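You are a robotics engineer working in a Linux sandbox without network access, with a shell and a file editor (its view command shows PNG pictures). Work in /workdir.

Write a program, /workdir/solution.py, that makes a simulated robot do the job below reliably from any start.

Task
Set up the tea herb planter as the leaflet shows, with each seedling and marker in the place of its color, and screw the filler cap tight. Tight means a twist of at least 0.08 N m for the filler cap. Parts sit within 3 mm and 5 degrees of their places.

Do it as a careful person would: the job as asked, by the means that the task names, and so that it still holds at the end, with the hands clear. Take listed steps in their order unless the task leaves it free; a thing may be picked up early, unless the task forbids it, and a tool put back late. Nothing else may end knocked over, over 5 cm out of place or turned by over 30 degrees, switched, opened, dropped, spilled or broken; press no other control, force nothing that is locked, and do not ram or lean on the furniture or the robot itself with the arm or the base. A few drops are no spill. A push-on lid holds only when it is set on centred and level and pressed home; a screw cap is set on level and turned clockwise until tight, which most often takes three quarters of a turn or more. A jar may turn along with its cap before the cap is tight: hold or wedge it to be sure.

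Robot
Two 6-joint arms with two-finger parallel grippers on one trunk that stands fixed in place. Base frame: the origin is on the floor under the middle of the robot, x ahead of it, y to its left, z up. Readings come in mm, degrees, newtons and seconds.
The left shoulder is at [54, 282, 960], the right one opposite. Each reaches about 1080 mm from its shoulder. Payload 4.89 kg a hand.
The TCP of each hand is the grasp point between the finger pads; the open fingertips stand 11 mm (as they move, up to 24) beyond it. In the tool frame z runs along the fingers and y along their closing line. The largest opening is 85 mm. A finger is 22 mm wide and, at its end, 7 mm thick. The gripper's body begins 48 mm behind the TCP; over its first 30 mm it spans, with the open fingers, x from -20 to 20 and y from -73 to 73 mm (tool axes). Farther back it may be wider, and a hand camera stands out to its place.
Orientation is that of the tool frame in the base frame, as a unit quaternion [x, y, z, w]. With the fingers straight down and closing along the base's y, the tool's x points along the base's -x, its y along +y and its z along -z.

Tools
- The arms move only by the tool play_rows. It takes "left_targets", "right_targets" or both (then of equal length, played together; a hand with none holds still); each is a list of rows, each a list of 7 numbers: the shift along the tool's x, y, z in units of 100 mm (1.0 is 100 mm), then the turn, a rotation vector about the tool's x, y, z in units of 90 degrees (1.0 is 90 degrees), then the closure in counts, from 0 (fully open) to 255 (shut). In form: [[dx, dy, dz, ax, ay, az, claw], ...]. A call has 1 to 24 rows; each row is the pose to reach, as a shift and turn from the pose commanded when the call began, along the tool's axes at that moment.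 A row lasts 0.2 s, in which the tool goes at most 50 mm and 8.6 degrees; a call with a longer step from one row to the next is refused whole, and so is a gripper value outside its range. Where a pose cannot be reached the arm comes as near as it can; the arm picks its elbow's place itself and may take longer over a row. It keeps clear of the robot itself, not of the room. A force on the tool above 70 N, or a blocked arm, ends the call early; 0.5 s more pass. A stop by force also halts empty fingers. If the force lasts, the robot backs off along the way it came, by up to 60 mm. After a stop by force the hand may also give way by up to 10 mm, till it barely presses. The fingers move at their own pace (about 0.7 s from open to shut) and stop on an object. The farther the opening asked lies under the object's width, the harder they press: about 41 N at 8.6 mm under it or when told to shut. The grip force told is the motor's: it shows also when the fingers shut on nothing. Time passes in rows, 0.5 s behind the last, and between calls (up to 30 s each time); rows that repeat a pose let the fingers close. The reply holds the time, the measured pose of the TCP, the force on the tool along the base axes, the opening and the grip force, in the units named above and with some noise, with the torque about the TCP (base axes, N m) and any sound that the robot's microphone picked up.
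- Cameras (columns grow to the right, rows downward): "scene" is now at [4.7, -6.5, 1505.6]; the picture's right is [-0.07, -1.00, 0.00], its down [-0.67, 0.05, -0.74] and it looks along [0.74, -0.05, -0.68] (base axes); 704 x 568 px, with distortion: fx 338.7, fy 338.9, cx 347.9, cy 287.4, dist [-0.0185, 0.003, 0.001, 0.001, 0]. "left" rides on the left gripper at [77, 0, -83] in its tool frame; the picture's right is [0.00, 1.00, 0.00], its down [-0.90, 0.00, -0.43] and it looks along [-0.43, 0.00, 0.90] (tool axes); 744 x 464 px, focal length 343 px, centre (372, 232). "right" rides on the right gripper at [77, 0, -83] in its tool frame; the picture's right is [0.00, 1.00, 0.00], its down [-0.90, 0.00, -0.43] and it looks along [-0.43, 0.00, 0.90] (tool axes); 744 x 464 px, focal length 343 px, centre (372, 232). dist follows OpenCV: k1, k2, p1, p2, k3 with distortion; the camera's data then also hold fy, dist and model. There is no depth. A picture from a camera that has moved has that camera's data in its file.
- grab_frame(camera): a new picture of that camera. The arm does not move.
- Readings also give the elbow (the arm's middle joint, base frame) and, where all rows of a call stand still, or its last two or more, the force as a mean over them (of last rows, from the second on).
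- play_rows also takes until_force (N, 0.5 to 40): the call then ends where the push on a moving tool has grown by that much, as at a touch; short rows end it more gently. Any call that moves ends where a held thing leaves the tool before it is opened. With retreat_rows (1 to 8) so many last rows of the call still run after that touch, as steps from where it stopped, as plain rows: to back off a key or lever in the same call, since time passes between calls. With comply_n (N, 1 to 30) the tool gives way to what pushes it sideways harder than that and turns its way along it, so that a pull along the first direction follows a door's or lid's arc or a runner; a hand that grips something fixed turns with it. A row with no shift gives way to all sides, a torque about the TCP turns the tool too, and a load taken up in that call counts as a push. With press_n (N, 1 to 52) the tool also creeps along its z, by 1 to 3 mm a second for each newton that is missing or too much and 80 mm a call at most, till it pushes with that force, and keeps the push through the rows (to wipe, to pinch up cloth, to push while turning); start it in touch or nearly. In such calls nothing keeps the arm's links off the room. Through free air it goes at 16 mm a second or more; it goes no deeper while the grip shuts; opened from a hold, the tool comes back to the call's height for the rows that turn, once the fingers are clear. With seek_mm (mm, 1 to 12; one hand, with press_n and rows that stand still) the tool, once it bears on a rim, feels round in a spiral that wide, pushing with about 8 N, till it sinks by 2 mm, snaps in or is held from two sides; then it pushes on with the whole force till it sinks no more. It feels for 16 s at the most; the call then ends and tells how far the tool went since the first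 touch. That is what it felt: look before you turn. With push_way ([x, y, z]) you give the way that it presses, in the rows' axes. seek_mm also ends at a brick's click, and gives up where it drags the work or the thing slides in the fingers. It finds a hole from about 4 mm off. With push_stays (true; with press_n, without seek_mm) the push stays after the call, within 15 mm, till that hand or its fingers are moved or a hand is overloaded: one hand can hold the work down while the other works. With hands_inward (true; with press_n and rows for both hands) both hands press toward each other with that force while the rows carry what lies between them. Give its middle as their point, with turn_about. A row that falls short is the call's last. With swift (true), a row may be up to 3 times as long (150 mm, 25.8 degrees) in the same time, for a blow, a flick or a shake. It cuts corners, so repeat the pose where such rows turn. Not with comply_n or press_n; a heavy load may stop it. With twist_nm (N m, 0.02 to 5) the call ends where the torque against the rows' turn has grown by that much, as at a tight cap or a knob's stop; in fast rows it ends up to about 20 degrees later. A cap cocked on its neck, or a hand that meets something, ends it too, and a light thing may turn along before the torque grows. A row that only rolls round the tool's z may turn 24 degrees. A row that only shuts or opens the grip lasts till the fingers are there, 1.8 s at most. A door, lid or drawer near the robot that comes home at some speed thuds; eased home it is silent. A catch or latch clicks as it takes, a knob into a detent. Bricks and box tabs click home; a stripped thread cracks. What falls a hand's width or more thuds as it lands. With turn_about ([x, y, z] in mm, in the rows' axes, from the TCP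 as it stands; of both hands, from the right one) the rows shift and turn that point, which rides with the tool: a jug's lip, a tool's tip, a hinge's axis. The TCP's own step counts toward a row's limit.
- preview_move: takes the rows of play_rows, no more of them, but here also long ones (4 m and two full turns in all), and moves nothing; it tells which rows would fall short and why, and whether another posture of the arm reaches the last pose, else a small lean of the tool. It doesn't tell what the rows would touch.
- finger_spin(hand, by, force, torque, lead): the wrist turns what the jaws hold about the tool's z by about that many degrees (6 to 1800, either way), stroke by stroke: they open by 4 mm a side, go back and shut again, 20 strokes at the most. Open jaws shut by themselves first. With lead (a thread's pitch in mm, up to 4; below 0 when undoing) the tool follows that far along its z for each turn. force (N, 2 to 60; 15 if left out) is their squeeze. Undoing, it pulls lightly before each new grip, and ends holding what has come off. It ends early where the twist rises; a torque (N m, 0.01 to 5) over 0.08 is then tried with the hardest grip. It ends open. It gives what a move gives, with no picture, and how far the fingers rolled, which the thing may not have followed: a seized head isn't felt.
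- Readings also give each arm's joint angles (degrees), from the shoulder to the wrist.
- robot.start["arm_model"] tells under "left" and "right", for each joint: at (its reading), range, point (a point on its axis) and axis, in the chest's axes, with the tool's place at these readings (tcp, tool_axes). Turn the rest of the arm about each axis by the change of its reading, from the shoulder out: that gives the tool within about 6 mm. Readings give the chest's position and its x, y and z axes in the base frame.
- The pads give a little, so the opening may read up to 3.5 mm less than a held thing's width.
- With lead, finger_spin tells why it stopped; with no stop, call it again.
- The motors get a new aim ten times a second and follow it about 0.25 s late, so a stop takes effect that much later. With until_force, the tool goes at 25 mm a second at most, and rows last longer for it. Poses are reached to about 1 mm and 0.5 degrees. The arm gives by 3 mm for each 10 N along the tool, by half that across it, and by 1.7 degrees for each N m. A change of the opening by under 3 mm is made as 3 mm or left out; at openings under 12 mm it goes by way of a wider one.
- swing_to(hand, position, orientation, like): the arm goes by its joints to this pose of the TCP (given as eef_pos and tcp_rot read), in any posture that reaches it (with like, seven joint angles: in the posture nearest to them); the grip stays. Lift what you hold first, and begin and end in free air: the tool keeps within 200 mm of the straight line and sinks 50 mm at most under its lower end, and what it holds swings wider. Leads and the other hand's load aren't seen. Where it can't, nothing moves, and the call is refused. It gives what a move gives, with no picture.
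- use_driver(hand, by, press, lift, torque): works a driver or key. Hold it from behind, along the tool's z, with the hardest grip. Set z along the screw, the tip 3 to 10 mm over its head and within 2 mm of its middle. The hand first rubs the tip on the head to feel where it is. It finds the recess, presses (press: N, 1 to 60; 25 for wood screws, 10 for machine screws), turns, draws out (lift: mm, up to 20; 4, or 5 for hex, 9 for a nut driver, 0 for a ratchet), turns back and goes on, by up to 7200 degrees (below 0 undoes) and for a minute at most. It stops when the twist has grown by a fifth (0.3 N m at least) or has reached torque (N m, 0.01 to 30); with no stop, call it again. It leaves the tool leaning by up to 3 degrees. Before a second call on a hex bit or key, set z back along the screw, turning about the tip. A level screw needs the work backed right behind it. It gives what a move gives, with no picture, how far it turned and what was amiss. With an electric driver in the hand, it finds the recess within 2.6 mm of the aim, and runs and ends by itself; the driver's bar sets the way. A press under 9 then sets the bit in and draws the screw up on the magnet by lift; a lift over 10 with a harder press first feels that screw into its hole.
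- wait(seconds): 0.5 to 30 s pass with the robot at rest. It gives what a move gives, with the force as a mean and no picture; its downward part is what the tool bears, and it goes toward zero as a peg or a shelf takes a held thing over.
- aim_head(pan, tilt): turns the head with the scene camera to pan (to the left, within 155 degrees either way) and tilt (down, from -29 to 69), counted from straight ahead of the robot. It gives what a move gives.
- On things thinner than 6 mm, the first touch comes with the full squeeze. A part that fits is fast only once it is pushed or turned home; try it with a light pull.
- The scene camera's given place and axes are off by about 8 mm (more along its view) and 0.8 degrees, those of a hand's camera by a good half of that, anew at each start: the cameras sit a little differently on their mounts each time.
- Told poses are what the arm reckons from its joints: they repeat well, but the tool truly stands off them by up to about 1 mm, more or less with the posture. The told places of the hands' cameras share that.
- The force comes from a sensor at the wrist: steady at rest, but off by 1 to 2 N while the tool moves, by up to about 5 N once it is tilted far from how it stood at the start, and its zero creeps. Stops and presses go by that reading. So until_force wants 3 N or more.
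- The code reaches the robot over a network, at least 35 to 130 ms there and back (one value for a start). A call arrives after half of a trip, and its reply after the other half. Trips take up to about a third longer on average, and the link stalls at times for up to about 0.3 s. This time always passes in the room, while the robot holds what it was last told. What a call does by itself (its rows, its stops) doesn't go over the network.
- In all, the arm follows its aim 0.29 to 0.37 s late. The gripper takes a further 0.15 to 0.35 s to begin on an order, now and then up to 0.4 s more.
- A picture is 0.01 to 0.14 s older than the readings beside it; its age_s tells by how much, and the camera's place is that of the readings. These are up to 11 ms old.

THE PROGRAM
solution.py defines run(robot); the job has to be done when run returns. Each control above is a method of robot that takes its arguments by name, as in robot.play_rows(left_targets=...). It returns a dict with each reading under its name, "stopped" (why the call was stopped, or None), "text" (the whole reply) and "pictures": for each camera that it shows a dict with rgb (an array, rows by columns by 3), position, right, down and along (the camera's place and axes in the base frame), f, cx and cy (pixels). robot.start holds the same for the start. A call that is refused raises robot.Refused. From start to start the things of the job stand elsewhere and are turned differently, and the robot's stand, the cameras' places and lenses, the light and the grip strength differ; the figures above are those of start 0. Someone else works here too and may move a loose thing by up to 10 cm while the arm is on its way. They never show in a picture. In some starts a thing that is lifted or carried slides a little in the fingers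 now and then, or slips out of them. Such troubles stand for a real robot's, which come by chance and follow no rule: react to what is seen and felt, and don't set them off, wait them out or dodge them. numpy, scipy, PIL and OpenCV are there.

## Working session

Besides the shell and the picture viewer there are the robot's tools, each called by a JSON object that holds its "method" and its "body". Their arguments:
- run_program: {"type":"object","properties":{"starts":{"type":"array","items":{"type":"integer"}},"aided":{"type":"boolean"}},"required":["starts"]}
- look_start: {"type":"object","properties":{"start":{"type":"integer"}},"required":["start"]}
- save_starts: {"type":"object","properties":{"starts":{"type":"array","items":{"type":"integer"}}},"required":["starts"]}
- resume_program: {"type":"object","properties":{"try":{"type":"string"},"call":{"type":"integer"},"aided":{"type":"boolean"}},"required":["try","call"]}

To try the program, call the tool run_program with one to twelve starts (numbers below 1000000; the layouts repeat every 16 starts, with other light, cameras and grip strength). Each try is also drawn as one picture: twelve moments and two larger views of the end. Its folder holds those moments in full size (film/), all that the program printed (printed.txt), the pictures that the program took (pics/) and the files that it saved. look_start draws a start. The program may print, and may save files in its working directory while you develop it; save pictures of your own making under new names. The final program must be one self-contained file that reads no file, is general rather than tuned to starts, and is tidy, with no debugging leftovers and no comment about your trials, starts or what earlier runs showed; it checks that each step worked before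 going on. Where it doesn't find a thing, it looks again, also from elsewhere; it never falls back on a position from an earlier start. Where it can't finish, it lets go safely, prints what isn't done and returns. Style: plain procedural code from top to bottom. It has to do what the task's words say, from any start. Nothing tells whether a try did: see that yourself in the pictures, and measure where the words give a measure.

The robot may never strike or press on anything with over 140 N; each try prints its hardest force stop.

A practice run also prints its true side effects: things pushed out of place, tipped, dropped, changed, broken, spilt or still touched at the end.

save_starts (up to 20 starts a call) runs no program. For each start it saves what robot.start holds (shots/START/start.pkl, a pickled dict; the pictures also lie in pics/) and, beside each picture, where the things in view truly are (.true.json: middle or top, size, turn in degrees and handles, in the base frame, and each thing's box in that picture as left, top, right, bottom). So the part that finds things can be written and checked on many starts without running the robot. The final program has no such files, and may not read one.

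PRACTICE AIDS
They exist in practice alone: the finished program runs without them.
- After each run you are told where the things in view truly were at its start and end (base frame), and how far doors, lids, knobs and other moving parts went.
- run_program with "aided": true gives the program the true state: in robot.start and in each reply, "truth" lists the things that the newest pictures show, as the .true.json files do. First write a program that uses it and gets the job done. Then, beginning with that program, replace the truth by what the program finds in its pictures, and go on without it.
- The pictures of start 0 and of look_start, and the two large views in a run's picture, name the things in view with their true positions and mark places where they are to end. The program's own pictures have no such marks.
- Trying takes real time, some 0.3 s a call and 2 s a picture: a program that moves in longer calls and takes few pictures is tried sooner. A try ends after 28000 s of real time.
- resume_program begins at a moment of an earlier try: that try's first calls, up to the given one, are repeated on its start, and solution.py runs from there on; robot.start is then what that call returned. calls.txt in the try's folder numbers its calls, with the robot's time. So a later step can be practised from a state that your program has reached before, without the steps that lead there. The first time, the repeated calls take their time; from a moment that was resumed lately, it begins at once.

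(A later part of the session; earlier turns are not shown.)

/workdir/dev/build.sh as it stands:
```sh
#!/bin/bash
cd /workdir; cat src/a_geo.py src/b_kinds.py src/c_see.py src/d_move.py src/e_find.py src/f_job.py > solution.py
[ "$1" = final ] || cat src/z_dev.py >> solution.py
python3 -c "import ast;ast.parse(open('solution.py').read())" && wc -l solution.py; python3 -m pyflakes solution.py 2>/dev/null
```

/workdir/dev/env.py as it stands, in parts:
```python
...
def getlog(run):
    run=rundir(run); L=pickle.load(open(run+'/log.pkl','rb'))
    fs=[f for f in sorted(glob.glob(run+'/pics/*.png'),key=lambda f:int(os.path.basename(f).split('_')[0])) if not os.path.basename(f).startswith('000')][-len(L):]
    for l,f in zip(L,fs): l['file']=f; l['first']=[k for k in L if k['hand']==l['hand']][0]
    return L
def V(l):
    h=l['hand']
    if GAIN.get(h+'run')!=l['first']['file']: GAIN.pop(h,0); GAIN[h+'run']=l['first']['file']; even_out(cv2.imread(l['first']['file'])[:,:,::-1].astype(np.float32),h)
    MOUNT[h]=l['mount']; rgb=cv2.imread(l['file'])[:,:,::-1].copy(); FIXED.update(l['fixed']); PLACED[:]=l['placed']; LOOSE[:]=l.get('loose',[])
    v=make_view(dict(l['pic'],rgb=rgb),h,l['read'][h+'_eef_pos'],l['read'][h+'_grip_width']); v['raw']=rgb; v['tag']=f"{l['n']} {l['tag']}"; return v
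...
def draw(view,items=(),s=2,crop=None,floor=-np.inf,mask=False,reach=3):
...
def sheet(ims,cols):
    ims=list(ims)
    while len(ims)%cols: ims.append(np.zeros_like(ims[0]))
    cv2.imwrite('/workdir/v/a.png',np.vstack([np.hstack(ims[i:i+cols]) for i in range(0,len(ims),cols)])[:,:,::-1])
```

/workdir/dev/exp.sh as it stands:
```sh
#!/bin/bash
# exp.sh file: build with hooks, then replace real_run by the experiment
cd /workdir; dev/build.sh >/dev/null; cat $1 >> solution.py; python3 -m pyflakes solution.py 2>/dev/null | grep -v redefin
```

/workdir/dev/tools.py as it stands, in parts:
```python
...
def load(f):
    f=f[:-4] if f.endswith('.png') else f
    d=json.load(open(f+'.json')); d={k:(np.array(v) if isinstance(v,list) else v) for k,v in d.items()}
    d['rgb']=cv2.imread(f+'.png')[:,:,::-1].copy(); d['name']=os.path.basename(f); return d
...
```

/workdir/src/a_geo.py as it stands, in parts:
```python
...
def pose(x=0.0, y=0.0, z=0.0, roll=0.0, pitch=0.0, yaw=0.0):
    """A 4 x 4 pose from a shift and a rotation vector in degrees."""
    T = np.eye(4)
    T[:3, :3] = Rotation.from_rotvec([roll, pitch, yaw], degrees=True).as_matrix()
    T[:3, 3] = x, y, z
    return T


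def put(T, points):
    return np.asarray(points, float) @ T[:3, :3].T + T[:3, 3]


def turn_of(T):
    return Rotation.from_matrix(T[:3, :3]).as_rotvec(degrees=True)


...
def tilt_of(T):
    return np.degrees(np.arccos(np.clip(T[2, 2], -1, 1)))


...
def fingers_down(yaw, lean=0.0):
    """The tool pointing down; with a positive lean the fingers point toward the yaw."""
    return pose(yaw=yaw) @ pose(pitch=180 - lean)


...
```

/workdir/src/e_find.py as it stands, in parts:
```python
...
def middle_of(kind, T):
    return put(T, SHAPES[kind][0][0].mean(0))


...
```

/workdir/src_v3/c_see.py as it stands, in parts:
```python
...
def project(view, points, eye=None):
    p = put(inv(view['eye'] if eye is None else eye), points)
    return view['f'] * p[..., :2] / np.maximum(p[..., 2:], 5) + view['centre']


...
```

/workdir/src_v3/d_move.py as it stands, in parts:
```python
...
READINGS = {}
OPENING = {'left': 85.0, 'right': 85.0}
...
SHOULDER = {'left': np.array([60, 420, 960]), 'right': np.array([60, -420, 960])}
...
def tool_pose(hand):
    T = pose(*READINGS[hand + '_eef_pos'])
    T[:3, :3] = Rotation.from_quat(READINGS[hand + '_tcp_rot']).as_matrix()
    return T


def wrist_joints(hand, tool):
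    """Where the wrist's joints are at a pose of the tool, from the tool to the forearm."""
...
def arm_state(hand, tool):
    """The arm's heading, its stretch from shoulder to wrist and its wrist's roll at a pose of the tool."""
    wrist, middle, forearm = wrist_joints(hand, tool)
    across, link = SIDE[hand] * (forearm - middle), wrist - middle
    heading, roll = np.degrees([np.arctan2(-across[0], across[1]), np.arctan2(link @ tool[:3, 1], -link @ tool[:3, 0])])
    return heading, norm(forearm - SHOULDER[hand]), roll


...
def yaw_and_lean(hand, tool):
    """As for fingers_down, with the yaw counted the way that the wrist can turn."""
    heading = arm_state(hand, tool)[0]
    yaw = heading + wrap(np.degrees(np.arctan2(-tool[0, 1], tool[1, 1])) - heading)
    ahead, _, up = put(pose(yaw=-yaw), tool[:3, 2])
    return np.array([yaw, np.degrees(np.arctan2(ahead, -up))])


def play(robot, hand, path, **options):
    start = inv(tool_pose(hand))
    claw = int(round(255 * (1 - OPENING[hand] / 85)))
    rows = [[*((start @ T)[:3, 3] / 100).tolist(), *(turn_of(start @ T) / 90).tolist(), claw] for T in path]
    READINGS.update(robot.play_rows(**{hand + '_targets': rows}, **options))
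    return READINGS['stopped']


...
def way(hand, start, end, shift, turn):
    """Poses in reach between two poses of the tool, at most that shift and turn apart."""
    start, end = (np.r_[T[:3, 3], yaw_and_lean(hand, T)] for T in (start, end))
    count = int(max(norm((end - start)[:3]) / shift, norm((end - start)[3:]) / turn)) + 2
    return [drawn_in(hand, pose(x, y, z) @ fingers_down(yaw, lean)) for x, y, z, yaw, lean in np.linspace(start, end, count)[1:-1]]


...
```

{"method": "run_program", "body": {"starts": [32,35,36], "aided": true}}

```text
start 32: the program ran to its end; ended at 2555 s after 872 calls; force stops 0; side effects: none; picture: runs/037_start32/film.png
truly, at the start (base frame, mm): planter trough middle [953.0, -47.0, 776.0], turned -91.0 degrees; planter deck middle [746.0, -75.0, 758.0], turned -89.0 degrees; filler strainer middle [765.0, 356.0, 760.0], turned -127.0 degrees; net pot middle [720.0, 181.0, 766.0], turned -98.0 degrees; net pot middle [706.0, 289.0, 766.0], turned -87.0 degrees; net pot middle [800.0, 172.0, 766.0], turned -100.0 degrees; net pot middle [790.0, 263.0, 766.0], turned -92.0 degrees; mint seedling middle [840.0, -329.0, 784.0], turned -95.0 degrees; chamomile seedling middle [728.0, -319.0, 784.0], turned -95.0 degrees; lavender seedling middle [895.0, -333.0, 784.0], turned -95.0 degrees; hibiscus seedling middle [784.0, -324.0, 784.0], turned -95.0 degrees; seedling dome middle [891.0, 197.0, 763.0], turned -98.0 degrees; seedling dome middle [891.0, 294.0, 763.0], turned -85.0 degrees; seedling dome middle [1013.0, 182.0, 763.0], turned -112.0 degrees; seedling dome middle [1034.0, 302.0, 763.0], turned -89.0 degrees; mint marker middle [779.0, -387.0, 767.0], turned -95.0 degrees
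truly, at the end (base frame, mm): planter trough middle [765.0, -73.0, 776.0], turned -89.0 degrees; planter deck middle [766.0, -74.0, 822.0], turned -89.0 degrees; filler strainer middle [798.0, 243.0, 755.0], turned 109.0 degrees; net pot middle [720.0, 181.0, 766.0], turned -98.0 degrees; net pot middle [706.0, 289.0, 766.0], turned -87.0 degrees; net pot middle [867.0, 161.0, 762.0], turned 65.0 degrees; net pot middle [783.0, 269.0, 766.0], turned -96.0 degrees; mint seedling middle [840.0, -329.0, 784.0], turned -95.0 degrees; chamomile seedling middle [728.0, -319.0, 784.0], turned -95.0 degrees; lavender seedling middle [895.0, -333.0, 784.0], turned -95.0 degrees; hibiscus seedling middle [784.0, -324.0, 784.0], turned -95.0 degrees; seedling dome middle [891.0, 197.0, 763.0], turned -98.0 degrees; seedling dome middle [891.0, 294.0, 763.0], turned -85.0 degrees; seedling dome middle [1013.0, 182.0, 763.0], turned -112.0 degrees; seedling dome middle [1034.0, 302.0, 763.0], turned -89.0 degrees; mint marker middle [779.0, -387.0, 767.0], turned -95.0 degrees
Not done: the cap does not get tight. Not in place: pot, dome, green seedling, yellow seedling, purple seedling, red seedling, green marker, yellow marker, purple marker, red marker, gauge.
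placed 1 cpu 631 157s DROP strainer [786 212 809]; 285s found strainer [796 256 750 53 -51]; 319s not taken strainer; 385s found strainer [796 260 755 62 -62]; 416s not taken strainer; 528s found strainer [794 233 752 80 40]; 528s TROUBLE there is no way to take the strainer where it is; 715s found strainer [798 261 752 58 -71]; 726s not taken strainer; 876s found strainer [795 259 752 60 -62]; 899s not taken strainer; 992s found strainer [796 260 752 58 -71]; 1013s not taken strainer; 1109s found strainer [795 261 754 63 -69]; 1140s not taken strainer; 1205s found strainer [795 261 755 67 -75]; 1225s not taken strainer; 1316s found strainer [795 261 749 56 -77]; 1336s not taken strainer; 1429s found strainer [792 259 755 63 -69]; 1461s not taken strainer; 1554s found strainer [795 261 751 57 -80]; 1586s not taken strainer; 1735s found strainer [794 260 752 59 -83]; 1758s not taken strainer; 1852s found strainer [780 235 752 80 25]; 1852s TROUBLE there is no way to take the strainer where it is; 1909s DROP cap [857 -23 857]; 1968s found cap [918 18 767 180 0]; 2036s found cap [739 376 763 90 -30]; 2100s found cap [744 380 767 180 3]; 2164s found cap [724 402 763 90 -29]; 2228s found cap [741 401 767 180 3]; 2290s found cap [738 394 763 90 150]; 2355s found cap [740 401 740 0 0]

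start 35: the program ran to its end; ended at 982 s after 370 calls; force stops 0; side effects: none; picture: runs/037_start35/film.png
truly, at the start (base frame, mm): planter trough middle [952.0, -38.0, 776.0], turned -90.0 degrees; planter deck middle [778.0, -63.0, 758.0], turned -94.0 degrees; filler strainer middle [867.0, 387.0, 760.0], turned -97.0 degrees; net pot middle [733.0, 184.0, 766.0], turned -98.0 degrees; net pot middle [724.0, 284.0, 766.0], turned -93.0 degrees; net pot middle [822.0, 193.0, 766.0], turned -89.0 degrees; net pot middle [796.0, 277.0, 766.0], turned -92.0 degrees; mint seedling middle [858.0, -349.0, 784.0], turned -72.0 degrees; chamomile seedling middle [751.0, -383.0, 784.0], turned -72.0 degrees; lavender seedling middle [911.0, -332.0, 784.0], turned -72.0 degrees; hibiscus seedling middle [804.0, -366.0, 784.0], turned -72.0 degrees; seedling dome middle [897.0, 199.0, 763.0], turned -101.0 degrees; seedling dome middle [894.0, 295.0, 763.0], turned -83.0 degrees; seedling dome middle [1074.0, 179.0, 763.0], turned -108.0 degrees; seedling dome middle [1011.0, 261.0, 763.0], turned -86.0 degrees; mint marker middle [824.0, -426.0, 767.0], turned -72.0 degrees
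truly, at the end (base frame, mm): planter trough middle [780.0, -62.0, 776.0], turned -93.0 degrees; planter deck middle [780.0, -62.0, 822.0], turned -93.0 degrees; filler strainer middle [1009.0, 333.0, 755.0], turned -93.0 degrees; net pot middle [733.0, 184.0, 766.0], turned -98.0 degrees; net pot middle [724.0, 284.0, 766.0], turned -93.0 degrees; net pot middle [822.0, 193.0, 766.0], turned -89.0 degrees; net pot middle [796.0, 277.0, 766.0], turned -92.0 degrees; mint seedling middle [858.0, -349.0, 784.0], turned -72.0 degrees; chamomile seedling middle [751.0, -383.0, 784.0], turned -72.0 degrees; lavender seedling middle [911.0, -332.0, 784.0], turned -72.0 degrees; hibiscus seedling middle [804.0, -366.0, 784.0], turned -72.0 degrees; seedling dome middle [897.0, 198.0, 763.0], turned -101.0 degrees; seedling dome middle [894.0, 295.0, 763.0], turned -83.0 degrees; seedling dome middle [1074.0, 179.0, 763.0], turned -108.0 degrees; seedling dome middle [1011.0, 261.0, 763.0], turned -87.0 degrees; mint marker middle [824.0, -426.0, 767.0], turned -72.0 degrees
Not done: the cap does not get tight. Not in place: pot, dome, green seedling, yellow seedling, purple seedling, red seedling, green marker, yellow marker, purple marker, red marker, gauge.
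placed 1 cpu 123 79s fell right [831.8, -67.7, 858.9]; 96s deck at [783.7 -64.4 755.8 -0.1 -0.1 -4.6]; 187s DROP strainer [863 241 803]; 565s TROUBLE the strainer is nowhere to be seen; 602s DROP cap [843 -121 857]; 646s found cap [805 -164 854 160 -105]; 720s found cap [761 359 763 90 91]; 778s found cap [741 440 740 0 0]

start 36: the program ran to its end; ended at 1758 s after 765 calls; force stops 3, the hardest at 347 N; side effects: none; picture: runs/037_start36/film.png
truly, at the start (base frame, mm): planter trough middle [964.0, -69.0, 776.0], turned -101.0 degrees; planter deck middle [751.0, -72.0, 758.0], turned -85.0 degrees; filler strainer middle [799.0, 328.0, 760.0], turned -92.0 degrees; net pot middle [701.0, 175.0, 766.0], turned -85.0 degrees; net pot middle [716.0, 280.0, 766.0], turned -74.0 degrees; net pot middle [783.0, 176.0, 766.0], turned -57.0 degrees; net pot middle [831.0, 257.0, 766.0], turned -89.0 degrees; mint seedling middle [849.0, -341.0, 784.0], turned -100.0 degrees; chamomile seedling middle [738.0, -322.0, 784.0], turned -100.0 degrees; lavender seedling middle [904.0, -351.0, 784.0], turned -100.0 degrees; hibiscus seedling middle [794.0, -332.0, 784.0], turned -100.0 degrees; seedling dome middle [901.0, 199.0, 763.0], turned -96.0 degrees; seedling dome middle [905.0, 273.0, 763.0], turned -86.0 degrees; seedling dome middle [1006.0, 172.0, 763.0], turned -78.0 degrees; seedling dome middle [1030.0, 265.0, 763.0], turned -56.0 degrees; mint marker middle [783.0, -394.0, 767.0], turned -100.0 degrees
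truly, at the end (base frame, mm): planter trough middle [791.0, -150.0, 776.0], turned -95.0 degrees; planter deck middle [791.0, -150.0, 822.0], turned -95.0 degrees; filler strainer middle [853.0, 113.0, 755.0], turned -106.0 degrees; net pot middle [799.0, -153.0, 806.0], turned -125.0 degrees; net pot middle [813.0, -15.0, 806.0], turned -125.0 degrees; net pot middle [793.0, -220.0, 806.0], turned -94.0 degrees; net pot middle [806.0, -83.0, 806.0], turned -132.0 degrees; mint seedling middle [933.0, -111.0, 755.0], turned -72.0 degrees; chamomile seedling middle [714.0, 167.0, 755.0], turned -90.0 degrees; lavender seedling middle [902.0, -368.0, 784.0], turned -94.0 degrees; hibiscus seedling middle [790.0, -362.0, 784.0], turned -93.0 degrees; seedling dome middle [901.0, 199.0, 763.0], turned -96.0 degrees; seedling dome middle [905.0, 273.0, 763.0], turned -87.0 degrees; seedling dome middle [1006.0, 172.0, 763.0], turned -78.0 degrees; seedling dome middle [1030.0, 265.0, 763.0], turned -56.0 degrees; mint marker middle [786.0, -425.0, 767.0], turned -93.0 degrees
green seedling [785 -100 830 85 -31]; 1370s found green seedling [788 -103 831 84 -30]; 1463s found green seedling [790 -104 831 84 -29]; 1555s found green seedling [971 -98 751 85 -161]; 1555s TROUBLE there is no way to take the green seedling where it is; 1615s DROP yellow seedling [766 -166 868]; 1660s found yellow seedling [748 -171 831 83 -127]; 1712s TROUBLE the right hand did not get where it was sent: stopped in row 4 (right hand): the force on the tool passed its limit at 257 N (the readings are from after the stop); the commanded pose is now the measured one; 1714s TROUBLE the right hand did not get where it was sent: stopped in row 2 (right hand): the force on the tool passed its limit at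 116 N (the readings are from after the stop); the commanded pose is now the measured one; 1716s TROUBLE the right hand did not get where it was sent: out of reach; 1718s TROUBLE the right hand did not get where it was sent: out of reach; 1720s TROUBLE the right hand did not get where it was sent: out of reach; 1722s TROUBLE the right hand did not get where it was sent: out of reach; 1724s TROUBLE the right hand did not get where it was sent: out of reach; 1725s TROUBLE the right hand did not get where it was sent: out of reach; 1727s TROUBLE the right hand did not get where it was sent: out of reach; 1729s TROUBLE the right hand did not get where it was sent: out of reach; 1731s TROUBLE the right hand did not get where it was sent: out of reach; 1733s TROUBLE the right hand did not get where it was sent: out of reach; 1734s TROUBLE the right hand did not get where it was sent: out of reach; 1736s TROUBLE the right hand did not get where it was sent: out of reach; 1738s TROUBLE the right hand did not get where it was sent: out of reach; 1740s TROUBLE the right hand did not get where it was sent: out of reach; 1742s TROUBLE the right hand did not get where it was sent: out of reach; 1744s TROUBLE the right hand did not get where it was sent: out of reach; 1745s TROUBLE the right hand did not get where it was sent: out of reach; 1747s TROUBLE the right hand did not get where it was sent: out of reach; 1749s TROUBLE the right hand did not get where it was sent: out of reach; 1751s TROUBLE the right hand did not get where it was sent: out of reach; 1753s TROUBLE the right hand did not get where it was sent: out of reach; 1755s TROUBLE the right hand did not get where it was sent: out of reach; 1756s TROUBLE the right hand did not get where it was sent: out of reach
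```

```bash
cd /workdir; awk '$1>1655 && $1<1716' runs/037_start36/trace.txt | cut -c1-220 | tail -22; echo; tail -22 runs/037_start35/trace.txt | cut -c1-220; echo; tail -8 runs/037_start32/trace.txt | cut -c1-220; echo; cut -c1-1500 runs/037_start36/printed.txt | head -3
```

```text
1660.3 colour_spots ([ 713.7 -215.   839.8] [ 697.1 -172.3  755.9] [ 702.3 -195.6  796. ] [ 697.2 -263.6  753. ])
1660.3 any_pose yellow seedling point [ 713.7 -215.   839.8] -> [ 748 -171  831   83 -127] 0.77
1660.3 NOTE found yellow seedling [ 748 -171  831   83 -127]
1660.3 next_move yellow seedling at [ 748 -171  831   83 -127] right w30 [52.6 15. ] -> [740 180 740   0   0] [165. -68.]
1668.6 set_fingers right 48 -> 48.2 gf 0.0
1672.2 look 194 right take:yellow seedling w 48.2 gf 0.0
1672.2 refit take yellow seedling share 0.94 moved [-0.1  0.   0. ]
1679.0 play right ['until_force'] z 853.5 of 853.6 F [-1.6, -0.8, -0.4] 
1680.5 set_fingers right 29.7 -> 29.5 gf 0.7
1680.5 take yellow seedling [-59.3  -0.3  39.9  -0.3 112.2   0.3]
1689.8 look 195 right bring:yellow seedling w 29.5 gf 0.8
1689.8 cover 0.45
1697.2 play right ['until_force'] z 867.1 of 866.3 F [0.4, -1.8, -3.1] 
1702.3 play right ['until_force'] z 822.0 of 822.4 F [0.3, -2.1, -2.9] 
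1704.4 play right ['until_force'] z 810.5 of 810.4 F [0.6, -1.9, -3.0] 
1705.9 set_fingers right 40 -> 40.3 gf 0.1
1711.6 play right [] z 889.8 of 918.0 F [23.0, 6.3, -69.8] stopped in row 4 (right hand): the force on the tool passed 
1711.6 NOTE TROUBLE the right hand did not get where it was sent: stopped in row 4 (right hand): the force on the tool passed its limit at 257 N (the readings are from after the stop); the commanded pose is now the measu
1713.4 play right [] z 812.3 of 918.0 F [-9.8, 21.6, 49.0] stopped in row 1 (right hand): the force on the tool passed 
1714.2 play right [] z 787.3 of 918.0 F [11.3, 0.0, -14.4] stopped in row 2 (right hand): the force on the tool passed 
1714.2 NOTE TROUBLE the right hand did not get where it was sent: stopped in row 2 (right hand): the force on the tool passed its limit at 116 N (the readings are from after the stop); the commanded pose is now the measu
1715.2 play right [] z 812.4 of 918.0 F [1.1, -0.8, -3.0] stopped in row 3 (right hand): the arm was blocked (arm near

 778.1 next_move cap at [741 440 740   0   0] left w45 [-0. 20.] -> [ 796 -201  829    0 -140] [-18.4  20. ]
 782.4 set_fingers left 62 -> 62.0 gf 0.0
 788.2 look 103 left take:cap w 62.0 gf 0.1
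 788.2 refit take cap share 0.84 moved [0.3 0.1 0. ]
 794.7 play left ['until_force'] z 775.8 of 775.5 F [1.0, 0.7, 0.3] 
 796.4 set_fingers left 42 -> 46.0 gf 17.9
 796.4 take cap [   7.9    0.    35.2    0.2 -160.     0.3]
 806.7 look 104 left bring:cap w 45.6 gf 16.8
 806.7 fit deck share 0.98 moved [ 0.1 -0.4  0.2 -0.  -0.2  0.1]
 806.7 locate_deck True [779.9 -61.8 820.2  -0.   -0.2  -3.3]
 813.9 play left ['until_force'] z 868.5 of 866.6 F [1.6, 0.1, 2.9] 
 815.4 set_fingers left 56 -> 56.0 gf 0.1
 817.4 look 105 left make_move w 56.0 gf 0.0
 817.4 refit sits cap share 0.90 moved [ 2.5 -0.2  0. ]
 819.2 set_fingers left 0 -> 0.0 gf 25.3
 826.3 play left ['press_n', 'push_stays'] z 844.4 of 848.6 F [-3.3, 2.2, 15.9] 
 827.8 set_fingers right 58 -> 58.0 gf 0.0
 830.5 look 106 right screw_cap_tight w 58.0 gf 0.1
 830.5 fit deck share 0.98 moved [ 0.3 -0.9 -0.7  0.  -0.  -0.1]
 830.5 locate_deck True [780.1 -62.7 819.3   0.   -0.   -3.4]
 836.6 play right ['until_force'] z 862.5 of 862.4 F [-0.5, -0.8, 0.9] 
 971.2 spin_cap 0 z 867.9

2394.5 set_fingers left 0 -> 0.0 gf 25.7
2401.6 play left ['press_n', 'push_stays'] z 844.3 of 848.2 F [-1.5, 2.9, 15.0] 
2403.3 set_fingers right 58 -> 58.3 gf 0.1
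2406.0 look 266 right screw_cap_tight w 58.3 gf 0.1
2406.0 fit deck share 0.99 moved [-0.  -0.  -1.2  0.1 -0.  -0. ]
2406.0 locate_deck True [765.9 -73.5 818.8   0.1  -0.    1.2]
2412.1 play right ['until_force'] z 861.2 of 861.8 F [-0.2, 0.4, -0.2] 
2543.5 spin_cap 0 z 865.4

The right hand is not clear: the right hand did not get where it was sent: stopped in row 1 (right hand): the force on the tool passed its limit at 347 N (the readings are from after the stop); the commanded pose is now the measured one
The right hand is not clear: the right hand did not get where it was sent: stopped in row 3 (right hand): the arm was blocked (arm near the robot's body); the commanded pose is now the measured one
The right hand is not clear: the right hand did not get where it was sent: out of reach
```

View /workdir/runs/037_start36/film.png

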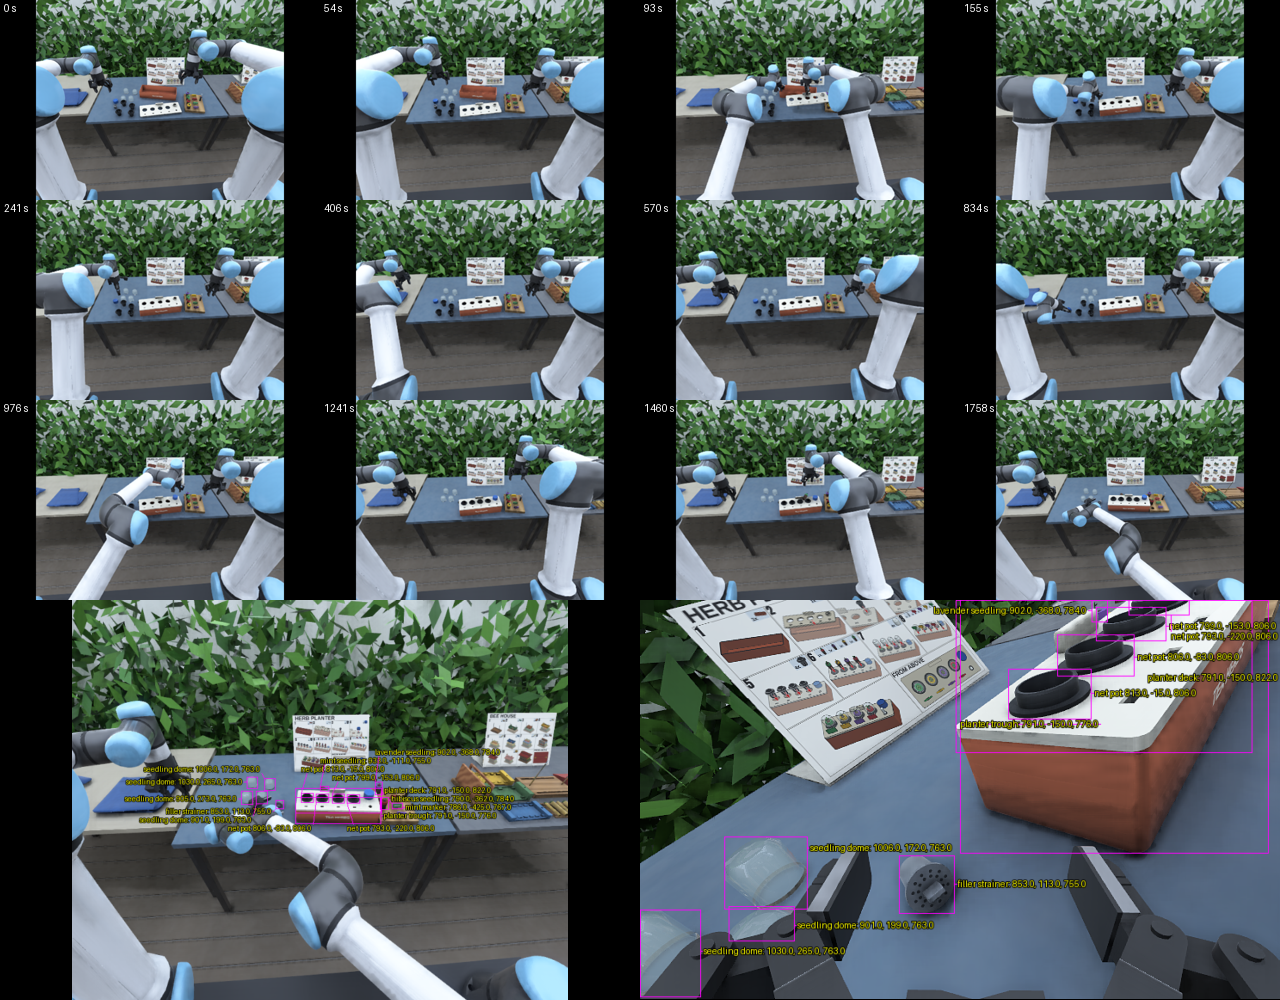

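```bash
cd /workdir; grep -n -E "^ *7(2|3)[0-9]" runs/037_start36/calls.txt | cut -c1-160 | head -24; python3 - <<'E'
exec(open('/workdir/dev/env.py').read())
L=getlog('037_start36')
for l in L[193:198]:
    r=l['read']; h=l['hand']; T=pose(*r[h+'_eef_pos']); T[:3,:3]=Rotation.from_quat(r[h+'_tcp_rot']).as_matrix()
    print(l['n'],l['tag'],r['clock'],r[h+'_eef_pos'],r[h+'_joint angles'],r[h+'_elbow'],np.array(arm_state(h,T)),yaw_and_lean(h,T))
s=pickle.load(open('shots/100/start.pkl','rb'))
for j in s['arm_model']['right']['joints'] if 'joints' in s['arm_model']['right'] else [s['arm_model']['right']]: print(j)
for z in (810,870,918):
    T=pose(690,165,z)@fingers_down(165,-68); print(z,np.array(arm_state('right',T)),wrist_joints('right',T))
E
awk '$1>1170 && $1<1560' runs/037_start36/trace.txt | grep -v "hunt:\|colour_spots\|any_pose" | cut -c1-200 | head -70
```

```text
720:720 1717.2 s play_rows
721:721 1718.1 s play_rows
722:722 1719.1 s play_rows
723:723 1720.0 s play_rows
724:724 1720.9 s play_rows
725:725 1721.8 s play_rows
726:726 1722.7 s play_rows
727:727 1723.6 s play_rows
728:728 1724.5 s play_rows
729:729 1725.4 s play_rows
730:730 1726.3 s play_rows
731:731 1727.2 s play_rows
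732:732 1728.2 s play_rows
733:733 1729.1 s play_rows
734:734 1730.0 s play_rows
735:735 1730.9 s play_rows
736:736 1731.8 s play_rows
737:737 1732.7 s play_rows
738:738 1733.7 s play_rows
739:739 1734.5 s play_rows
193 hunt:yellow seedling 1660.3 [723.8, -246.0, 964.0] [3.4, 28.4, 0.0, 80.5, 108.9, 89.8, -106.6] [261.8, -400.9, 1334.0] [   3.4  623.5 -106.7] [110.    0.2]
194 take:yellow seedling 1672.2 [706.8, -224.5, 908.4] [1.0, 25.9, 0.0, 97.7, 133.2, 78.0, -51.0] [245.7, -409.9, 1341.9] [  1.  538.2 -51. ] [53.  15.3]
195 bring:yellow seedling 1689.8 [725.7, 183.6, 910.1] [46.2, 66.5, 0.0, 55.0, 171.4, 144.4, -146.1] [324.8, -134.0, 1129.2] [  46.2  725.3 -146. ] [165. -68.]
{'at': [6.8, 7.48, 0.0, 98.43, 105.87, 89.99, 6.8], 'range': [[-170.0, 170.0], [-95.0, 112.0], [0.0, 0.0], [2.0, 164.0], [-66.0, 273.0], [-170.0, 170.0], [-175.0, 175.0]], 'point': [[60.0, -420.0, 0.0], [43.7, -283.0, 0.0], [43.7, -283.0, 0.0], [114.1, -406.5, 421.4], [488.4, -361.9, 314.0], [473.4, -235.8, 314.0], [572.6, -223.9, 213.9]], 'axis': [[0.0, 0.0, 1.0], [-0.1184, 0.993, 0.0], [0.0, 0.0, 0.0], [-0.1184, 0.993, 0.0], [0.1184, -0.993, 0.0], [-0.993, -0.1184, 0.0007], [-0.0007, 0.0001, -1.0]], 'slides': [False, False, False, False, False, False, False], 'tcp': [572.5, -223.9, 71.9], 'tool_axes': [[-1.0, -0.0001, 0.0007], [-0.0001, 1.0, 0.0001], [-0.0007, 0.0001, -1.0]]}
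810 [  47.2  700.3 -144.6] (array([473.3, 223.1, 900.7]), array([428.8, 175.1, 825. ]), array([527.1,  84. , 825. ]))
870 [  47.2  691.2 -144.6] (array([473.3, 223.1, 960.7]), array([428.8, 175.1, 885. ]), array([527.1,  84. , 885. ]))
918 [  47.2  687.7 -144.6] (array([ 473.3,  223.1, 1008.7]), array([428.8, 175.1, 933. ]), array([527.1,  84. , 933. ]))
1170.7 play left ['until_force'] z 806.7 of 806.9 F [0.0, 0.6, 0.2] 
1172.2 set_fingers left 36 -> 39.2 gf 9.8
1172.2 take pot [  0.6   0.1  67.    0.5 180.   -0.2]
1177.3 look 139 left bring:pot w 39.2 gf 9.7
1177.3 fit deck share 1.00 moved [ 0.3 -0.1 -0.5 -0.  -0.  -0. ]
1177.3 locate_deck True [765.8 -70.6 819.5  -0.   -0.    4.9]
1187.0 play left ['until_force'] z 859.3 of 859.3 F [-0.1, 0.4, -0.1] 
1189.2 play left ['until_force'] z 848.0 of 847.7 F [-0.1, 0.1, 0.5] 
1190.7 set_fingers left 50 -> 50.4 gf 0.1
1192.8 look 140 left make_move w 50.4 gf 0.0
1192.8 refit sits pot share 1.00 moved [ 0.3 -0.5  0. ]
1197.4 look 141 left survey w 85.3 gf 0.1
1199.2 look 142 left survey w 85.3 gf 0.1
1199.2 survey potp716,282 domd1007,173 domd1032,266 domd902,201 domd906,274
1199.2 next_move pot at [716 282 740   0   0] left w39 [-0.  0.] -> [762  66 779   0 116] [-40.1   0. ]
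1201.4 set_fingers left 58 -> 58.3 gf 0.0
1205.0 look 143 left take:pot w 58.3 gf 0.1
1205.0 refit take pot share 0.98 moved [ 0.2 -0.5  0. ]
1211.6 play left ['until_force'] z 806.8 of 806.9 F [-0.1, 0.3, 0.2] 
1213.1 set_fingers left 36 -> 38.9 gf 9.6
1213.1 take pot [ -0.6  -0.2  67.1  -0.2 179.5   0.4]
1217.8 look 144 left bring:pot w 38.9 gf 9.9
1217.8 fit deck share 1.00 moved [-0.   0.3 -0.2 -0.   0.   0. ]
1217.8 locate_deck True [765.8 -70.3 819.8  -0.    0.    4.9]
1227.5 play left ['until_force'] z 859.9 of 859.8 F [-0.2, 0.7, 0.4] 
1229.6 play left ['until_force'] z 848.2 of 848.0 F [0.3, 0.7, 0.5] 
1231.1 set_fingers left 50 -> 50.4 gf 0.1
1233.2 look 145 left make_move w 50.4 gf 0.0
1233.2 refit sits pot share 1.00 moved [ 0.9 -0.1  0. ]
1240.8 look 146 right survey w 85.3 gf 0.1
1242.4 look 147 right survey w 85.3 gf 0.0
1242.4 survey gres849,-342 yels739,-323 purs904,-352 reds794,-332 grem783,-394 yelm894,-414 purm728,-385 redm839,-404 gaug831,-457
1242.4 next_move green seedling at [ 849 -342  745    0    0] right w30 [ 5.1 10. ] -> [762  67 784   0  75] [ 4.9 10. ]
1245.4 set_fingers right 48 -> 48.2 gf 0.0
1248.2 look 148 right take:green seedling w 48.2 gf 0.0
1248.2 refit take green seedling share 0.83 moved [0.1 0.1 0. ]
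1254.2 play right ['until_force'] z 821.5 of 821.3 F [-0.8, 0.1, -0.1] 
1255.7 set_fingers right 29.7 -> 29.5 gf 1.1
1255.7 take green seedling [  10.6   -0.    76.     0.1 -170.1   -0. ]
1264.6 set_fingers right 29.7 -> 29.5 gf 0.1
1264.6 NOTE DROP green seedling [810 -96 868]
1266.1 set_fingers right 40 -> 40.3 gf 0.0
1303.7 NOTE found green seedling [ 785 -100  830   85  -31]
1303.7 next_move green seedling at [ 785 -100  830   85  -31] right w30 [148.9  17. ] -> [740 180 740   0   0] [165. -68.]
1311.7 set_fingers right 48 -> 47.9 gf 0.1
1314.9 look 155 right take:green seedling w 47.9 gf 0.1
1314.9 refit take green seedling share 0.80 moved [-1.9  0.9  0. ]
1321.8 play right ['until_force'] z 850.9 of 851.1 F [-1.5, 0.9, 0.7] 
1323.3 set_fingers right 29.7 -> 29.9 gf 0.9
1323.3 take green seedling [-60.1   0.3  39.7   0.2 111.9  -0.4]
1331.3 look 156 right bring:green seedling w 29.9 gf 0.0
1331.3 cover 0.00
1332.7 set_fingers right 40 -> 40.0 gf 0.1
1370.5 NOTE found green seedling [ 788 -103  831   84  -30]
1370.5 next_move green seedling at [ 788 -103  831   84  -30] right w30 [150.1  15.8] -> [740 180 740   0   0] [165. -68.]
1382.4 set_fingers right 48 -> 47.9 gf 0.1
1385.6 look 163 right take:green seedling w 47.9 gf 0.0
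1385.6 refit take green seedling share 0.86 moved [ 0.4 -0.1  0. ]
1390.3 play right ['until_force'] z 853.7 of 853.4 F [-0.6, 1.0, 0.2] 
1391.8 set_fingers right 29.7 -> 30.2 gf 0.6
1391.8 take green seedling [-59.4   0.2  40.   -0.1 111.9  -0.3]
1399.7 look 164 right bring:green seedling w 29.9 gf 0.1
1399.7 cover 0.00
1401.3 set_fingers right 40 -> 40.0 gf 0.0
1463.0 NOTE found green seedling [ 790 -104  831   84  -29]
1463.0 next_move green seedling at [ 790 -104  831   84  -29] right w30 [152.2  16. ] -> [740 180 740   0   0] [165. -68.]
1471.3 set_fingers right 48 -> 48.2 gf 0.2
1474.9 look 174 right take:green seedling w 48.2 gf 0.0
1474.9 refit take green seedling share 0.90 moved [ 0.6 -0.1  0. ]
1479.4 play right ['until_force'] z 852.9 of 853.2 F [-2.0, 0.4, 0.0] 
```

```bash
cd /workdir; awk '$2>1700 && $2<1715' runs/037_start36/calls.txt; python3 - <<'E'
exec(open('/workdir/dev/env.py').read())
ims=[]
for r,ns in (('037_start35',None),('037_start32',None)):
    L=getlog(r); hs=[l for l in L if l['tag']=='hunt:cap']; tk=[l for l in L if l['tag']=='take:cap']
    for l in tk[1:]:
        v=V(l); T=l['plan']['start']; ims.append(cv2.getRectSubPix(cv2.resize(v['raw'],None,fx=1.5,fy=1.5),(240,240),tuple(map(float,1.5*project(v,middle_of('cap',T)[None])[0])))); cv2.putText(ims[-1],f"{r[-2:]} {l['n']} t{tilt_of(T):.0f}",(4,14),0,0.5,(255,255,0),1)
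L=getlog('037_start32')
for l in [l for l in L if l['tag']=='take:strainer'][1:4]:
    ims.append(draw(V(l),[('strainer',l['plan']['start'])],2,120))
sheet(ims,7)
E
cat > dev/x9.py <<'E'
def run(robot):
    READINGS.update(robot.start); OPENING['right'] = 85; h = 'right'
    print(READINGS['right_eef_pos'], READINGS['right_joint angles'], READINGS['right_elbow'])
    start = tool_pose(h); end = pose(712, 180, 918) @ fingers_down(0)
    path = [start]
    for stop in way(h, start, end, 110, 30) + [end]:
        s = path[-1]; shift, turn = stop[:3, 3] - s[:3, 3], turn_of(inv(s) @ stop)
        count = int(max(norm(shift) / 40, norm(turn) / 7.5)) + 1
        path += [pose(*shift * k / count) @ s @ pose(0, 0, 0, *turn * k / count) for k in range(1, count + 1)]
    rows = [[*((inv(start) @ T)[:3, 3] / 100).tolist(), *(turn_of(inv(start) @ T) / 90).tolist(), 0] for T in path[1:23]]
    r = robot.preview_move(right_targets=rows); print({k: v for k, v in r.items() if k in ('text',)} , list(r))
    for T in path[1:9]:
        s = play(robot, h, [T])
        print(np.array(arm_state(h, T)), READINGS['right_joint angles'], READINGS['right_elbow'], READINGS['right_eef_pos'], s)
        if s: break
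E
dev/exp.sh dev/x9.py
```

```text
710 1702.3 s play_rows
711 1704.4 s play_rows
712 1705.9 s play_rows
713 1708.0 s play_rows
714 1709.3 s play_rows
715 1711.6 s play_rows
716 1713.4 s play_rows
717 1714.2 s play_rows
```

View /workdir/v/a.png

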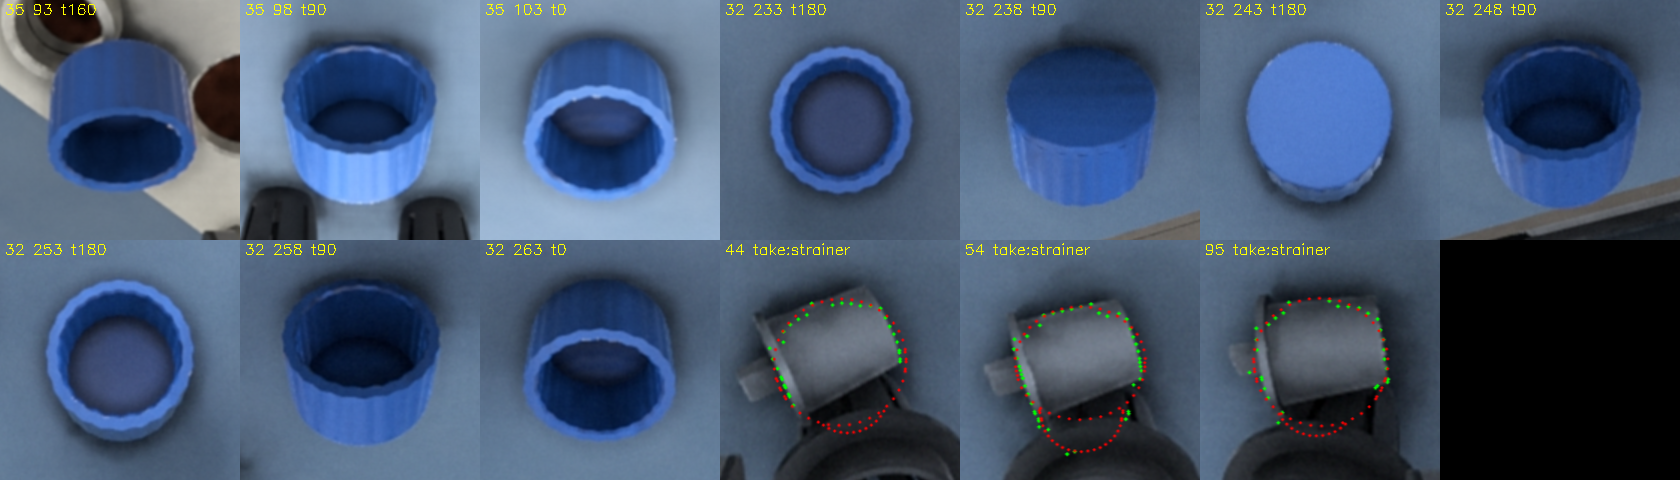

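{"method": "resume_program", "body": {"try": "037_start36", "call": 714}}

```text
start 36: the program ran to its end; ended at 1712 s after 3 calls; force stops 0; side effects: none; picture: runs/038_start36/film.png
truly, at the start (base frame, mm): planter trough middle [964.0, -69.0, 776.0], turned -101.0 degrees; planter deck middle [751.0, -72.0, 758.0], turned -85.0 degrees; filler strainer middle [799.0, 328.0, 760.0], turned -92.0 degrees; net pot middle [701.0, 175.0, 766.0], turned -85.0 degrees; net pot middle [716.0, 280.0, 766.0], turned -74.0 degrees; net pot middle [783.0, 176.0, 766.0], turned -57.0 degrees; net pot middle [831.0, 257.0, 766.0], turned -89.0 degrees; mint seedling middle [849.0, -341.0, 784.0], turned -100.0 degrees; chamomile seedling middle [738.0, -322.0, 784.0], turned -100.0 degrees; lavender seedling middle [904.0, -351.0, 784.0], turned -100.0 degrees; hibiscus seedling middle [794.0, -332.0, 784.0], turned -100.0 degrees; seedling dome middle [901.0, 199.0, 763.0], turned -96.0 degrees; seedling dome middle [905.0, 273.0, 763.0], turned -86.0 degrees; seedling dome middle [1006.0, 172.0, 763.0], turned -78.0 degrees; seedling dome middle [1030.0, 265.0, 763.0], turned -56.0 degrees; mint marker middle [783.0, -394.0, 767.0], turned -100.0 degrees
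truly, at the end (base frame, mm): planter trough middle [765.0, -71.0, 776.0], turned -85.0 degrees; planter deck middle [765.0, -70.0, 822.0], turned -85.0 degrees; filler strainer middle [853.0, 113.0, 755.0], turned -106.0 degrees; net pot middle [773.0, -70.0, 807.0], turned -110.0 degrees; net pot middle [762.0, 67.0, 807.0], turned -114.0 degrees; net pot middle [779.0, -139.0, 807.0], turned -82.0 degrees; net pot middle [767.0, -2.0, 807.0], turned -128.0 degrees; mint seedling middle [933.0, -111.0, 755.0], turned -72.0 degrees; chamomile seedling middle [716.0, 186.0, 754.0], turned 67.0 degrees; lavender seedling middle [904.0, -351.0, 784.0], turned -100.0 degrees; hibiscus seedling middle [794.0, -332.0, 784.0], turned -100.0 degrees; seedling dome middle [901.0, 199.0, 763.0], turned -96.0 degrees; seedling dome middle [905.0, 273.0, 763.0], turned -87.0 degrees; seedling dome middle [1006.0, 172.0, 763.0], turned -78.0 degrees; seedling dome middle [1030.0, 265.0, 763.0], turned -56.0 degrees; mint marker middle [783.0, -394.0, 767.0], turned -100.0 degrees
[725.9, 184.1, 917.8] [46.2, 65.9, 0.0, 55.0, 170.7, 144.4, -146.0] [322.9, -135.1, 1134.0]
{'text': 'every row is in reach'} ['stopped', 'text', 'every row is in reach', 'pictures']
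[  46.7  734.2 -133.1] [46.8, 65.5, 0.0, 51.8, 155.8, 147.9, -133.1] [320.1, -132.9, 1136.7] [723.5, 182.3, 918.1] None
[  46.9  746.5 -118.9] [46.8, 65.5, 0.0, 51.9, 155.8, 147.9, -133.1] [320.1, -132.9, 1136.7] [723.5, 182.3, 918.1] stopped in row 1 (right hand): the arm was blocked (arm near the robot's body); the commanded pose is now the measured one
```

```bash
cd /workdir; cat > dev/x9.py <<'E'
def run(robot):
    READINGS.update(robot.start); OPENING['right'] = 85; h = 'right'
    def go(end, show=''):
        s = tool_pose(h); shift, turn = end[:3, 3] - s[:3, 3], turn_of(inv(s) @ end)
        count = int(max(norm(shift) / 35, norm(turn) / 5)) + 1
        for k in range(1, count + 1):
            T = pose(*shift * k / count) @ s @ pose(0, 0, 0, *turn * k / count)
            st = play(robot, h, [T])
            if st:
                print(show, 'BLOCK', np.array(arm_state(h, T)).round(), yaw_and_lean(h, T).round(), READINGS['right_joint angles'], st[30:80]); return False
        return True
    def at(heading, r, z, yaw, lean):
        R = fingers_down(heading + yaw, lean); w = SHOULDER[h] + put(pose(yaw=heading), [r, 134, z - 960])
        return pose(*w) @ R @ pose(z=242)
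    go(pose(0, -120, 60) @ tool_pose(h), 'a')
    for heading in (35, 15):
        go(at(heading, 620, 1120, 118, -68), 'b')
        ok = all(go(at(heading, 620, 1120, yaw, -56), f'h{heading} yaw sweep') for yaw in range(118, 20, -10))
        print(heading, ok, READINGS['right_joint angles'])
        if ok: all(go(at(heading, 620, 1120, yaw, -56), f'h{heading} back') for yaw in range(28, 120, 10))
    go(at(15, 620, 1200, 118, 0), 'c'); go(at(15, 620, 1200, 0, 0), 'c')
    for r, z in ((620, 1200), (720, 1150), (520, 1150)):
        ok = all(go(at(heading, r, z, 0, 0), f'r{r} heading sweep') for heading in range(15, 58, 3))
        print(r, ok, READINGS['right_joint angles']); go(at(35, r, z, 0, 0)); go(at(15, r, z, 0, 0))
E
dev/exp.sh dev/x9.py
```

```text
(no output)
```

{"method": "resume_program", "body": {"try": "037_start36", "call": 714}}

```text
start 36: the program ran to its end; ended at 1955 s after 259 calls; force stops 0; side effects: none; picture: runs/039_start36/film.png
truly, at the start (base frame, mm): planter trough middle [964.0, -69.0, 776.0], turned -101.0 degrees; planter deck middle [751.0, -72.0, 758.0], turned -85.0 degrees; filler strainer middle [799.0, 328.0, 760.0], turned -92.0 degrees; net pot middle [701.0, 175.0, 766.0], turned -85.0 degrees; net pot middle [716.0, 280.0, 766.0], turned -74.0 degrees; net pot middle [783.0, 176.0, 766.0], turned -57.0 degrees; net pot middle [831.0, 257.0, 766.0], turned -89.0 degrees; mint seedling middle [849.0, -341.0, 784.0], turned -100.0 degrees; chamomile seedling middle [738.0, -322.0, 784.0], turned -100.0 degrees; lavender seedling middle [904.0, -351.0, 784.0], turned -100.0 degrees; hibiscus seedling middle [794.0, -332.0, 784.0], turned -100.0 degrees; seedling dome middle [901.0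, 199.0, 763.0], turned -96.0 degrees; seedling dome middle [905.0, 273.0, 763.0], turned -86.0 degrees; seedling dome middle [1006.0, 172.0, 763.0], turned -78.0 degrees; seedling dome middle [1030.0, 265.0, 763.0], turned -56.0 degrees; mint marker middle [783.0, -394.0, 767.0], turned -100.0 degrees
truly, at the end (base frame, mm): planter trough middle [765.0, -71.0, 776.0], turned -85.0 degrees; planter deck middle [765.0, -70.0, 822.0], turned -85.0 degrees; filler strainer middle [853.0, 113.0, 755.0], turned -106.0 degrees; net pot middle [773.0, -70.0, 807.0], turned -110.0 degrees; net pot middle [762.0, 67.0, 807.0], turned -114.0 degrees; net pot middle [779.0, -139.0, 807.0], turned -82.0 degrees; net pot middle [767.0, -2.0, 807.0], turned -128.0 degrees; mint seedling middle [933.0, -111.0, 755.0], turned -72.0 degrees; chamomile seedling middle [716.0, 186.0, 754.0], turned 67.0 degrees; hibiscus seedling middle [794.0, -332.0, 784.0], turned -100.0 degrees; seedling dome middle [901.0, 199.0, 763.0], turned -96.0 degrees; seedling dome middle [905.0, 273.0, 763.0], turned -87.0 degrees; seedling dome middle [1006.0, 172.0, 763.0], turned -78.0 degrees; seedling dome middle [1030.0, 265.0, 763.0], turned -56.0 degrees; mint marker middle [783.0, -394.0, 767.0], turned -100.0 degrees; lavender marker middle [728.0, -384.0, 767.0], turned -100.0 degrees
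35 True [35.0, 26.8, 0.0, 84.0, 58.5, 113.0, -16.8]
15 True [15.1, 26.9, 0.0, 83.9, 58.2, 112.9, -16.6]
620 True [56.9, 22.0, 0.0, 91.1, 113.2, 89.7, 0.2]
720 True [57.1, 37.4, 0.0, 74.6, 111.6, 90.4, -0.1]
520 True [56.9, 13.3, 0.0, 111.5, 125.0, 89.8, -0.1]
```

```bash
cd /workdir; python3 - <<'E'
s=open('dev/x9.py').read()
s=s[:s.index("    go(pose(0, -120, 60)")]+'''    go(pose(0, -120, 60) @ tool_pose(h), 'a')
    go(at(30, 620, 1120, 118, -50)); go(at(15, 620, 1200, 118, -10))
    for heading, z in ((15, 1200), (15, 1020), (46, 1020)):
        for yaw, sign in ((118, -1), (90, -1), (62, -1), (118, 1), (90, 1), (62, 1)):
            go(at(heading, 680, 1200, yaw, 0), 'c'); go(at(heading, 680, max(z, 1150), yaw, sign * 30), 'c')
            if go(at(heading, 680, z, yaw, sign * 54), 'd'):
                ok = go(at(heading, 680, z, yaw, sign * 72), f'h{heading} z{z} yaw{yaw} {sign}')
                if ok: print(heading, z, yaw, sign, 'ok', np.round(READINGS['right_joint angles']))
            go(at(heading, 680, max(z, 1150), yaw, sign * 30), 'e'); go(at(heading, 680, 1200, yaw, 0), 'e')
'''
open('dev/x9.py','w').write(s)
E
dev/exp.sh dev/x9.py
```

```text
(no output)
```

{"method": "resume_program", "body": {"try": "037_start36", "call": 714}}

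```text
start 36: the program crashed; ended at 1780 s after 74 calls; force stops 0; side effects: none; picture: runs/040_start36/film.png
truly, at the start (base frame, mm): planter trough middle [964.0, -69.0, 776.0], turned -101.0 degrees; planter deck middle [751.0, -72.0, 758.0], turned -85.0 degrees; filler strainer middle [799.0, 328.0, 760.0], turned -92.0 degrees; net pot middle [701.0, 175.0, 766.0], turned -85.0 degrees; net pot middle [716.0, 280.0, 766.0], turned -74.0 degrees; net pot middle [783.0, 176.0, 766.0], turned -57.0 degrees; net pot middle [831.0, 257.0, 766.0], turned -89.0 degrees; mint seedling middle [849.0, -341.0, 784.0], turned -100.0 degrees; chamomile seedling middle [738.0, -322.0, 784.0], turned -100.0 degrees; lavender seedling middle [904.0, -351.0, 784.0], turned -100.0 degrees; hibiscus seedling middle [794.0, -332.0, 784.0], turned -100.0 degrees; seedling dome middle [901.0, 199.0, 763.0], turned -96.0 degrees; seedling dome middle [905.0, 273.0, 763.0], turned -86.0 degrees; seedling dome middle [1006.0, 172.0, 763.0], turned -78.0 degrees; seedling dome middle [1030.0, 265.0, 763.0], turned -56.0 degrees; mint marker middle [783.0, -394.0, 767.0], turned -100.0 degrees
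truly, at the end (base frame, mm): planter trough middle [765.0, -71.0, 776.0], turned -85.0 degrees; planter deck middle [765.0, -70.0, 822.0], turned -85.0 degrees; filler strainer middle [853.0, 113.0, 755.0], turned -106.0 degrees; net pot middle [773.0, -70.0, 807.0], turned -110.0 degrees; net pot middle [762.0, 67.0, 807.0], turned -114.0 degrees; net pot middle [779.0, -139.0, 807.0], turned -82.0 degrees; net pot middle [767.0, -2.0, 807.0], turned -128.0 degrees; mint seedling middle [933.0, -111.0, 755.0], turned -72.0 degrees; chamomile seedling middle [716.0, 186.0, 754.0], turned 67.0 degrees; lavender seedling middle [904.0, -351.0, 784.0], turned -100.0 degrees; hibiscus seedling middle [794.0, -332.0, 784.0], turned -100.0 degrees; seedling dome middle [901.0, 199.0, 763.0], turned -96.0 degrees; seedling dome middle [905.0, 273.0, 763.0], turned -87.0 degrees; seedling dome middle [1006.0, 172.0, 763.0], turned -78.0 degrees; seedling dome middle [1030.0, 265.0, 763.0], turned -56.0 degrees; mint marker middle [783.0, -394.0, 767.0], turned -100.0 degrees
15 1200 118 -1 ok [  15.   40.    0.   76.  170.  148. -150.]
Traceback (most recent call last):
  File "solution.py", line 1457, in run
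    ok = go(at(heading, 680, z, yaw, sign * 72), f'h{heading} z{z} yaw{yaw} {sign}')
  File "solution.py", line 1444, in go
    st = play(robot, h, [T])
  File "solution.py", line 1383, in wrapped
    r = fn(*a, **k)
  File "solution.py", line 1383, in wrapped
    r = fn(*a, **k)
  File "solution.py", line 489, in play
    READINGS.update(robot.play_rows(**{hand + '_targets': rows}, **options))
                    ~~~~~~~~~~~~~~~^^^^^^^^^^^^^^^^^^^^^^^^^^^^^^^^^^^^^^^^
Refused: row 1 steps farther than a row can; nothing moved
```

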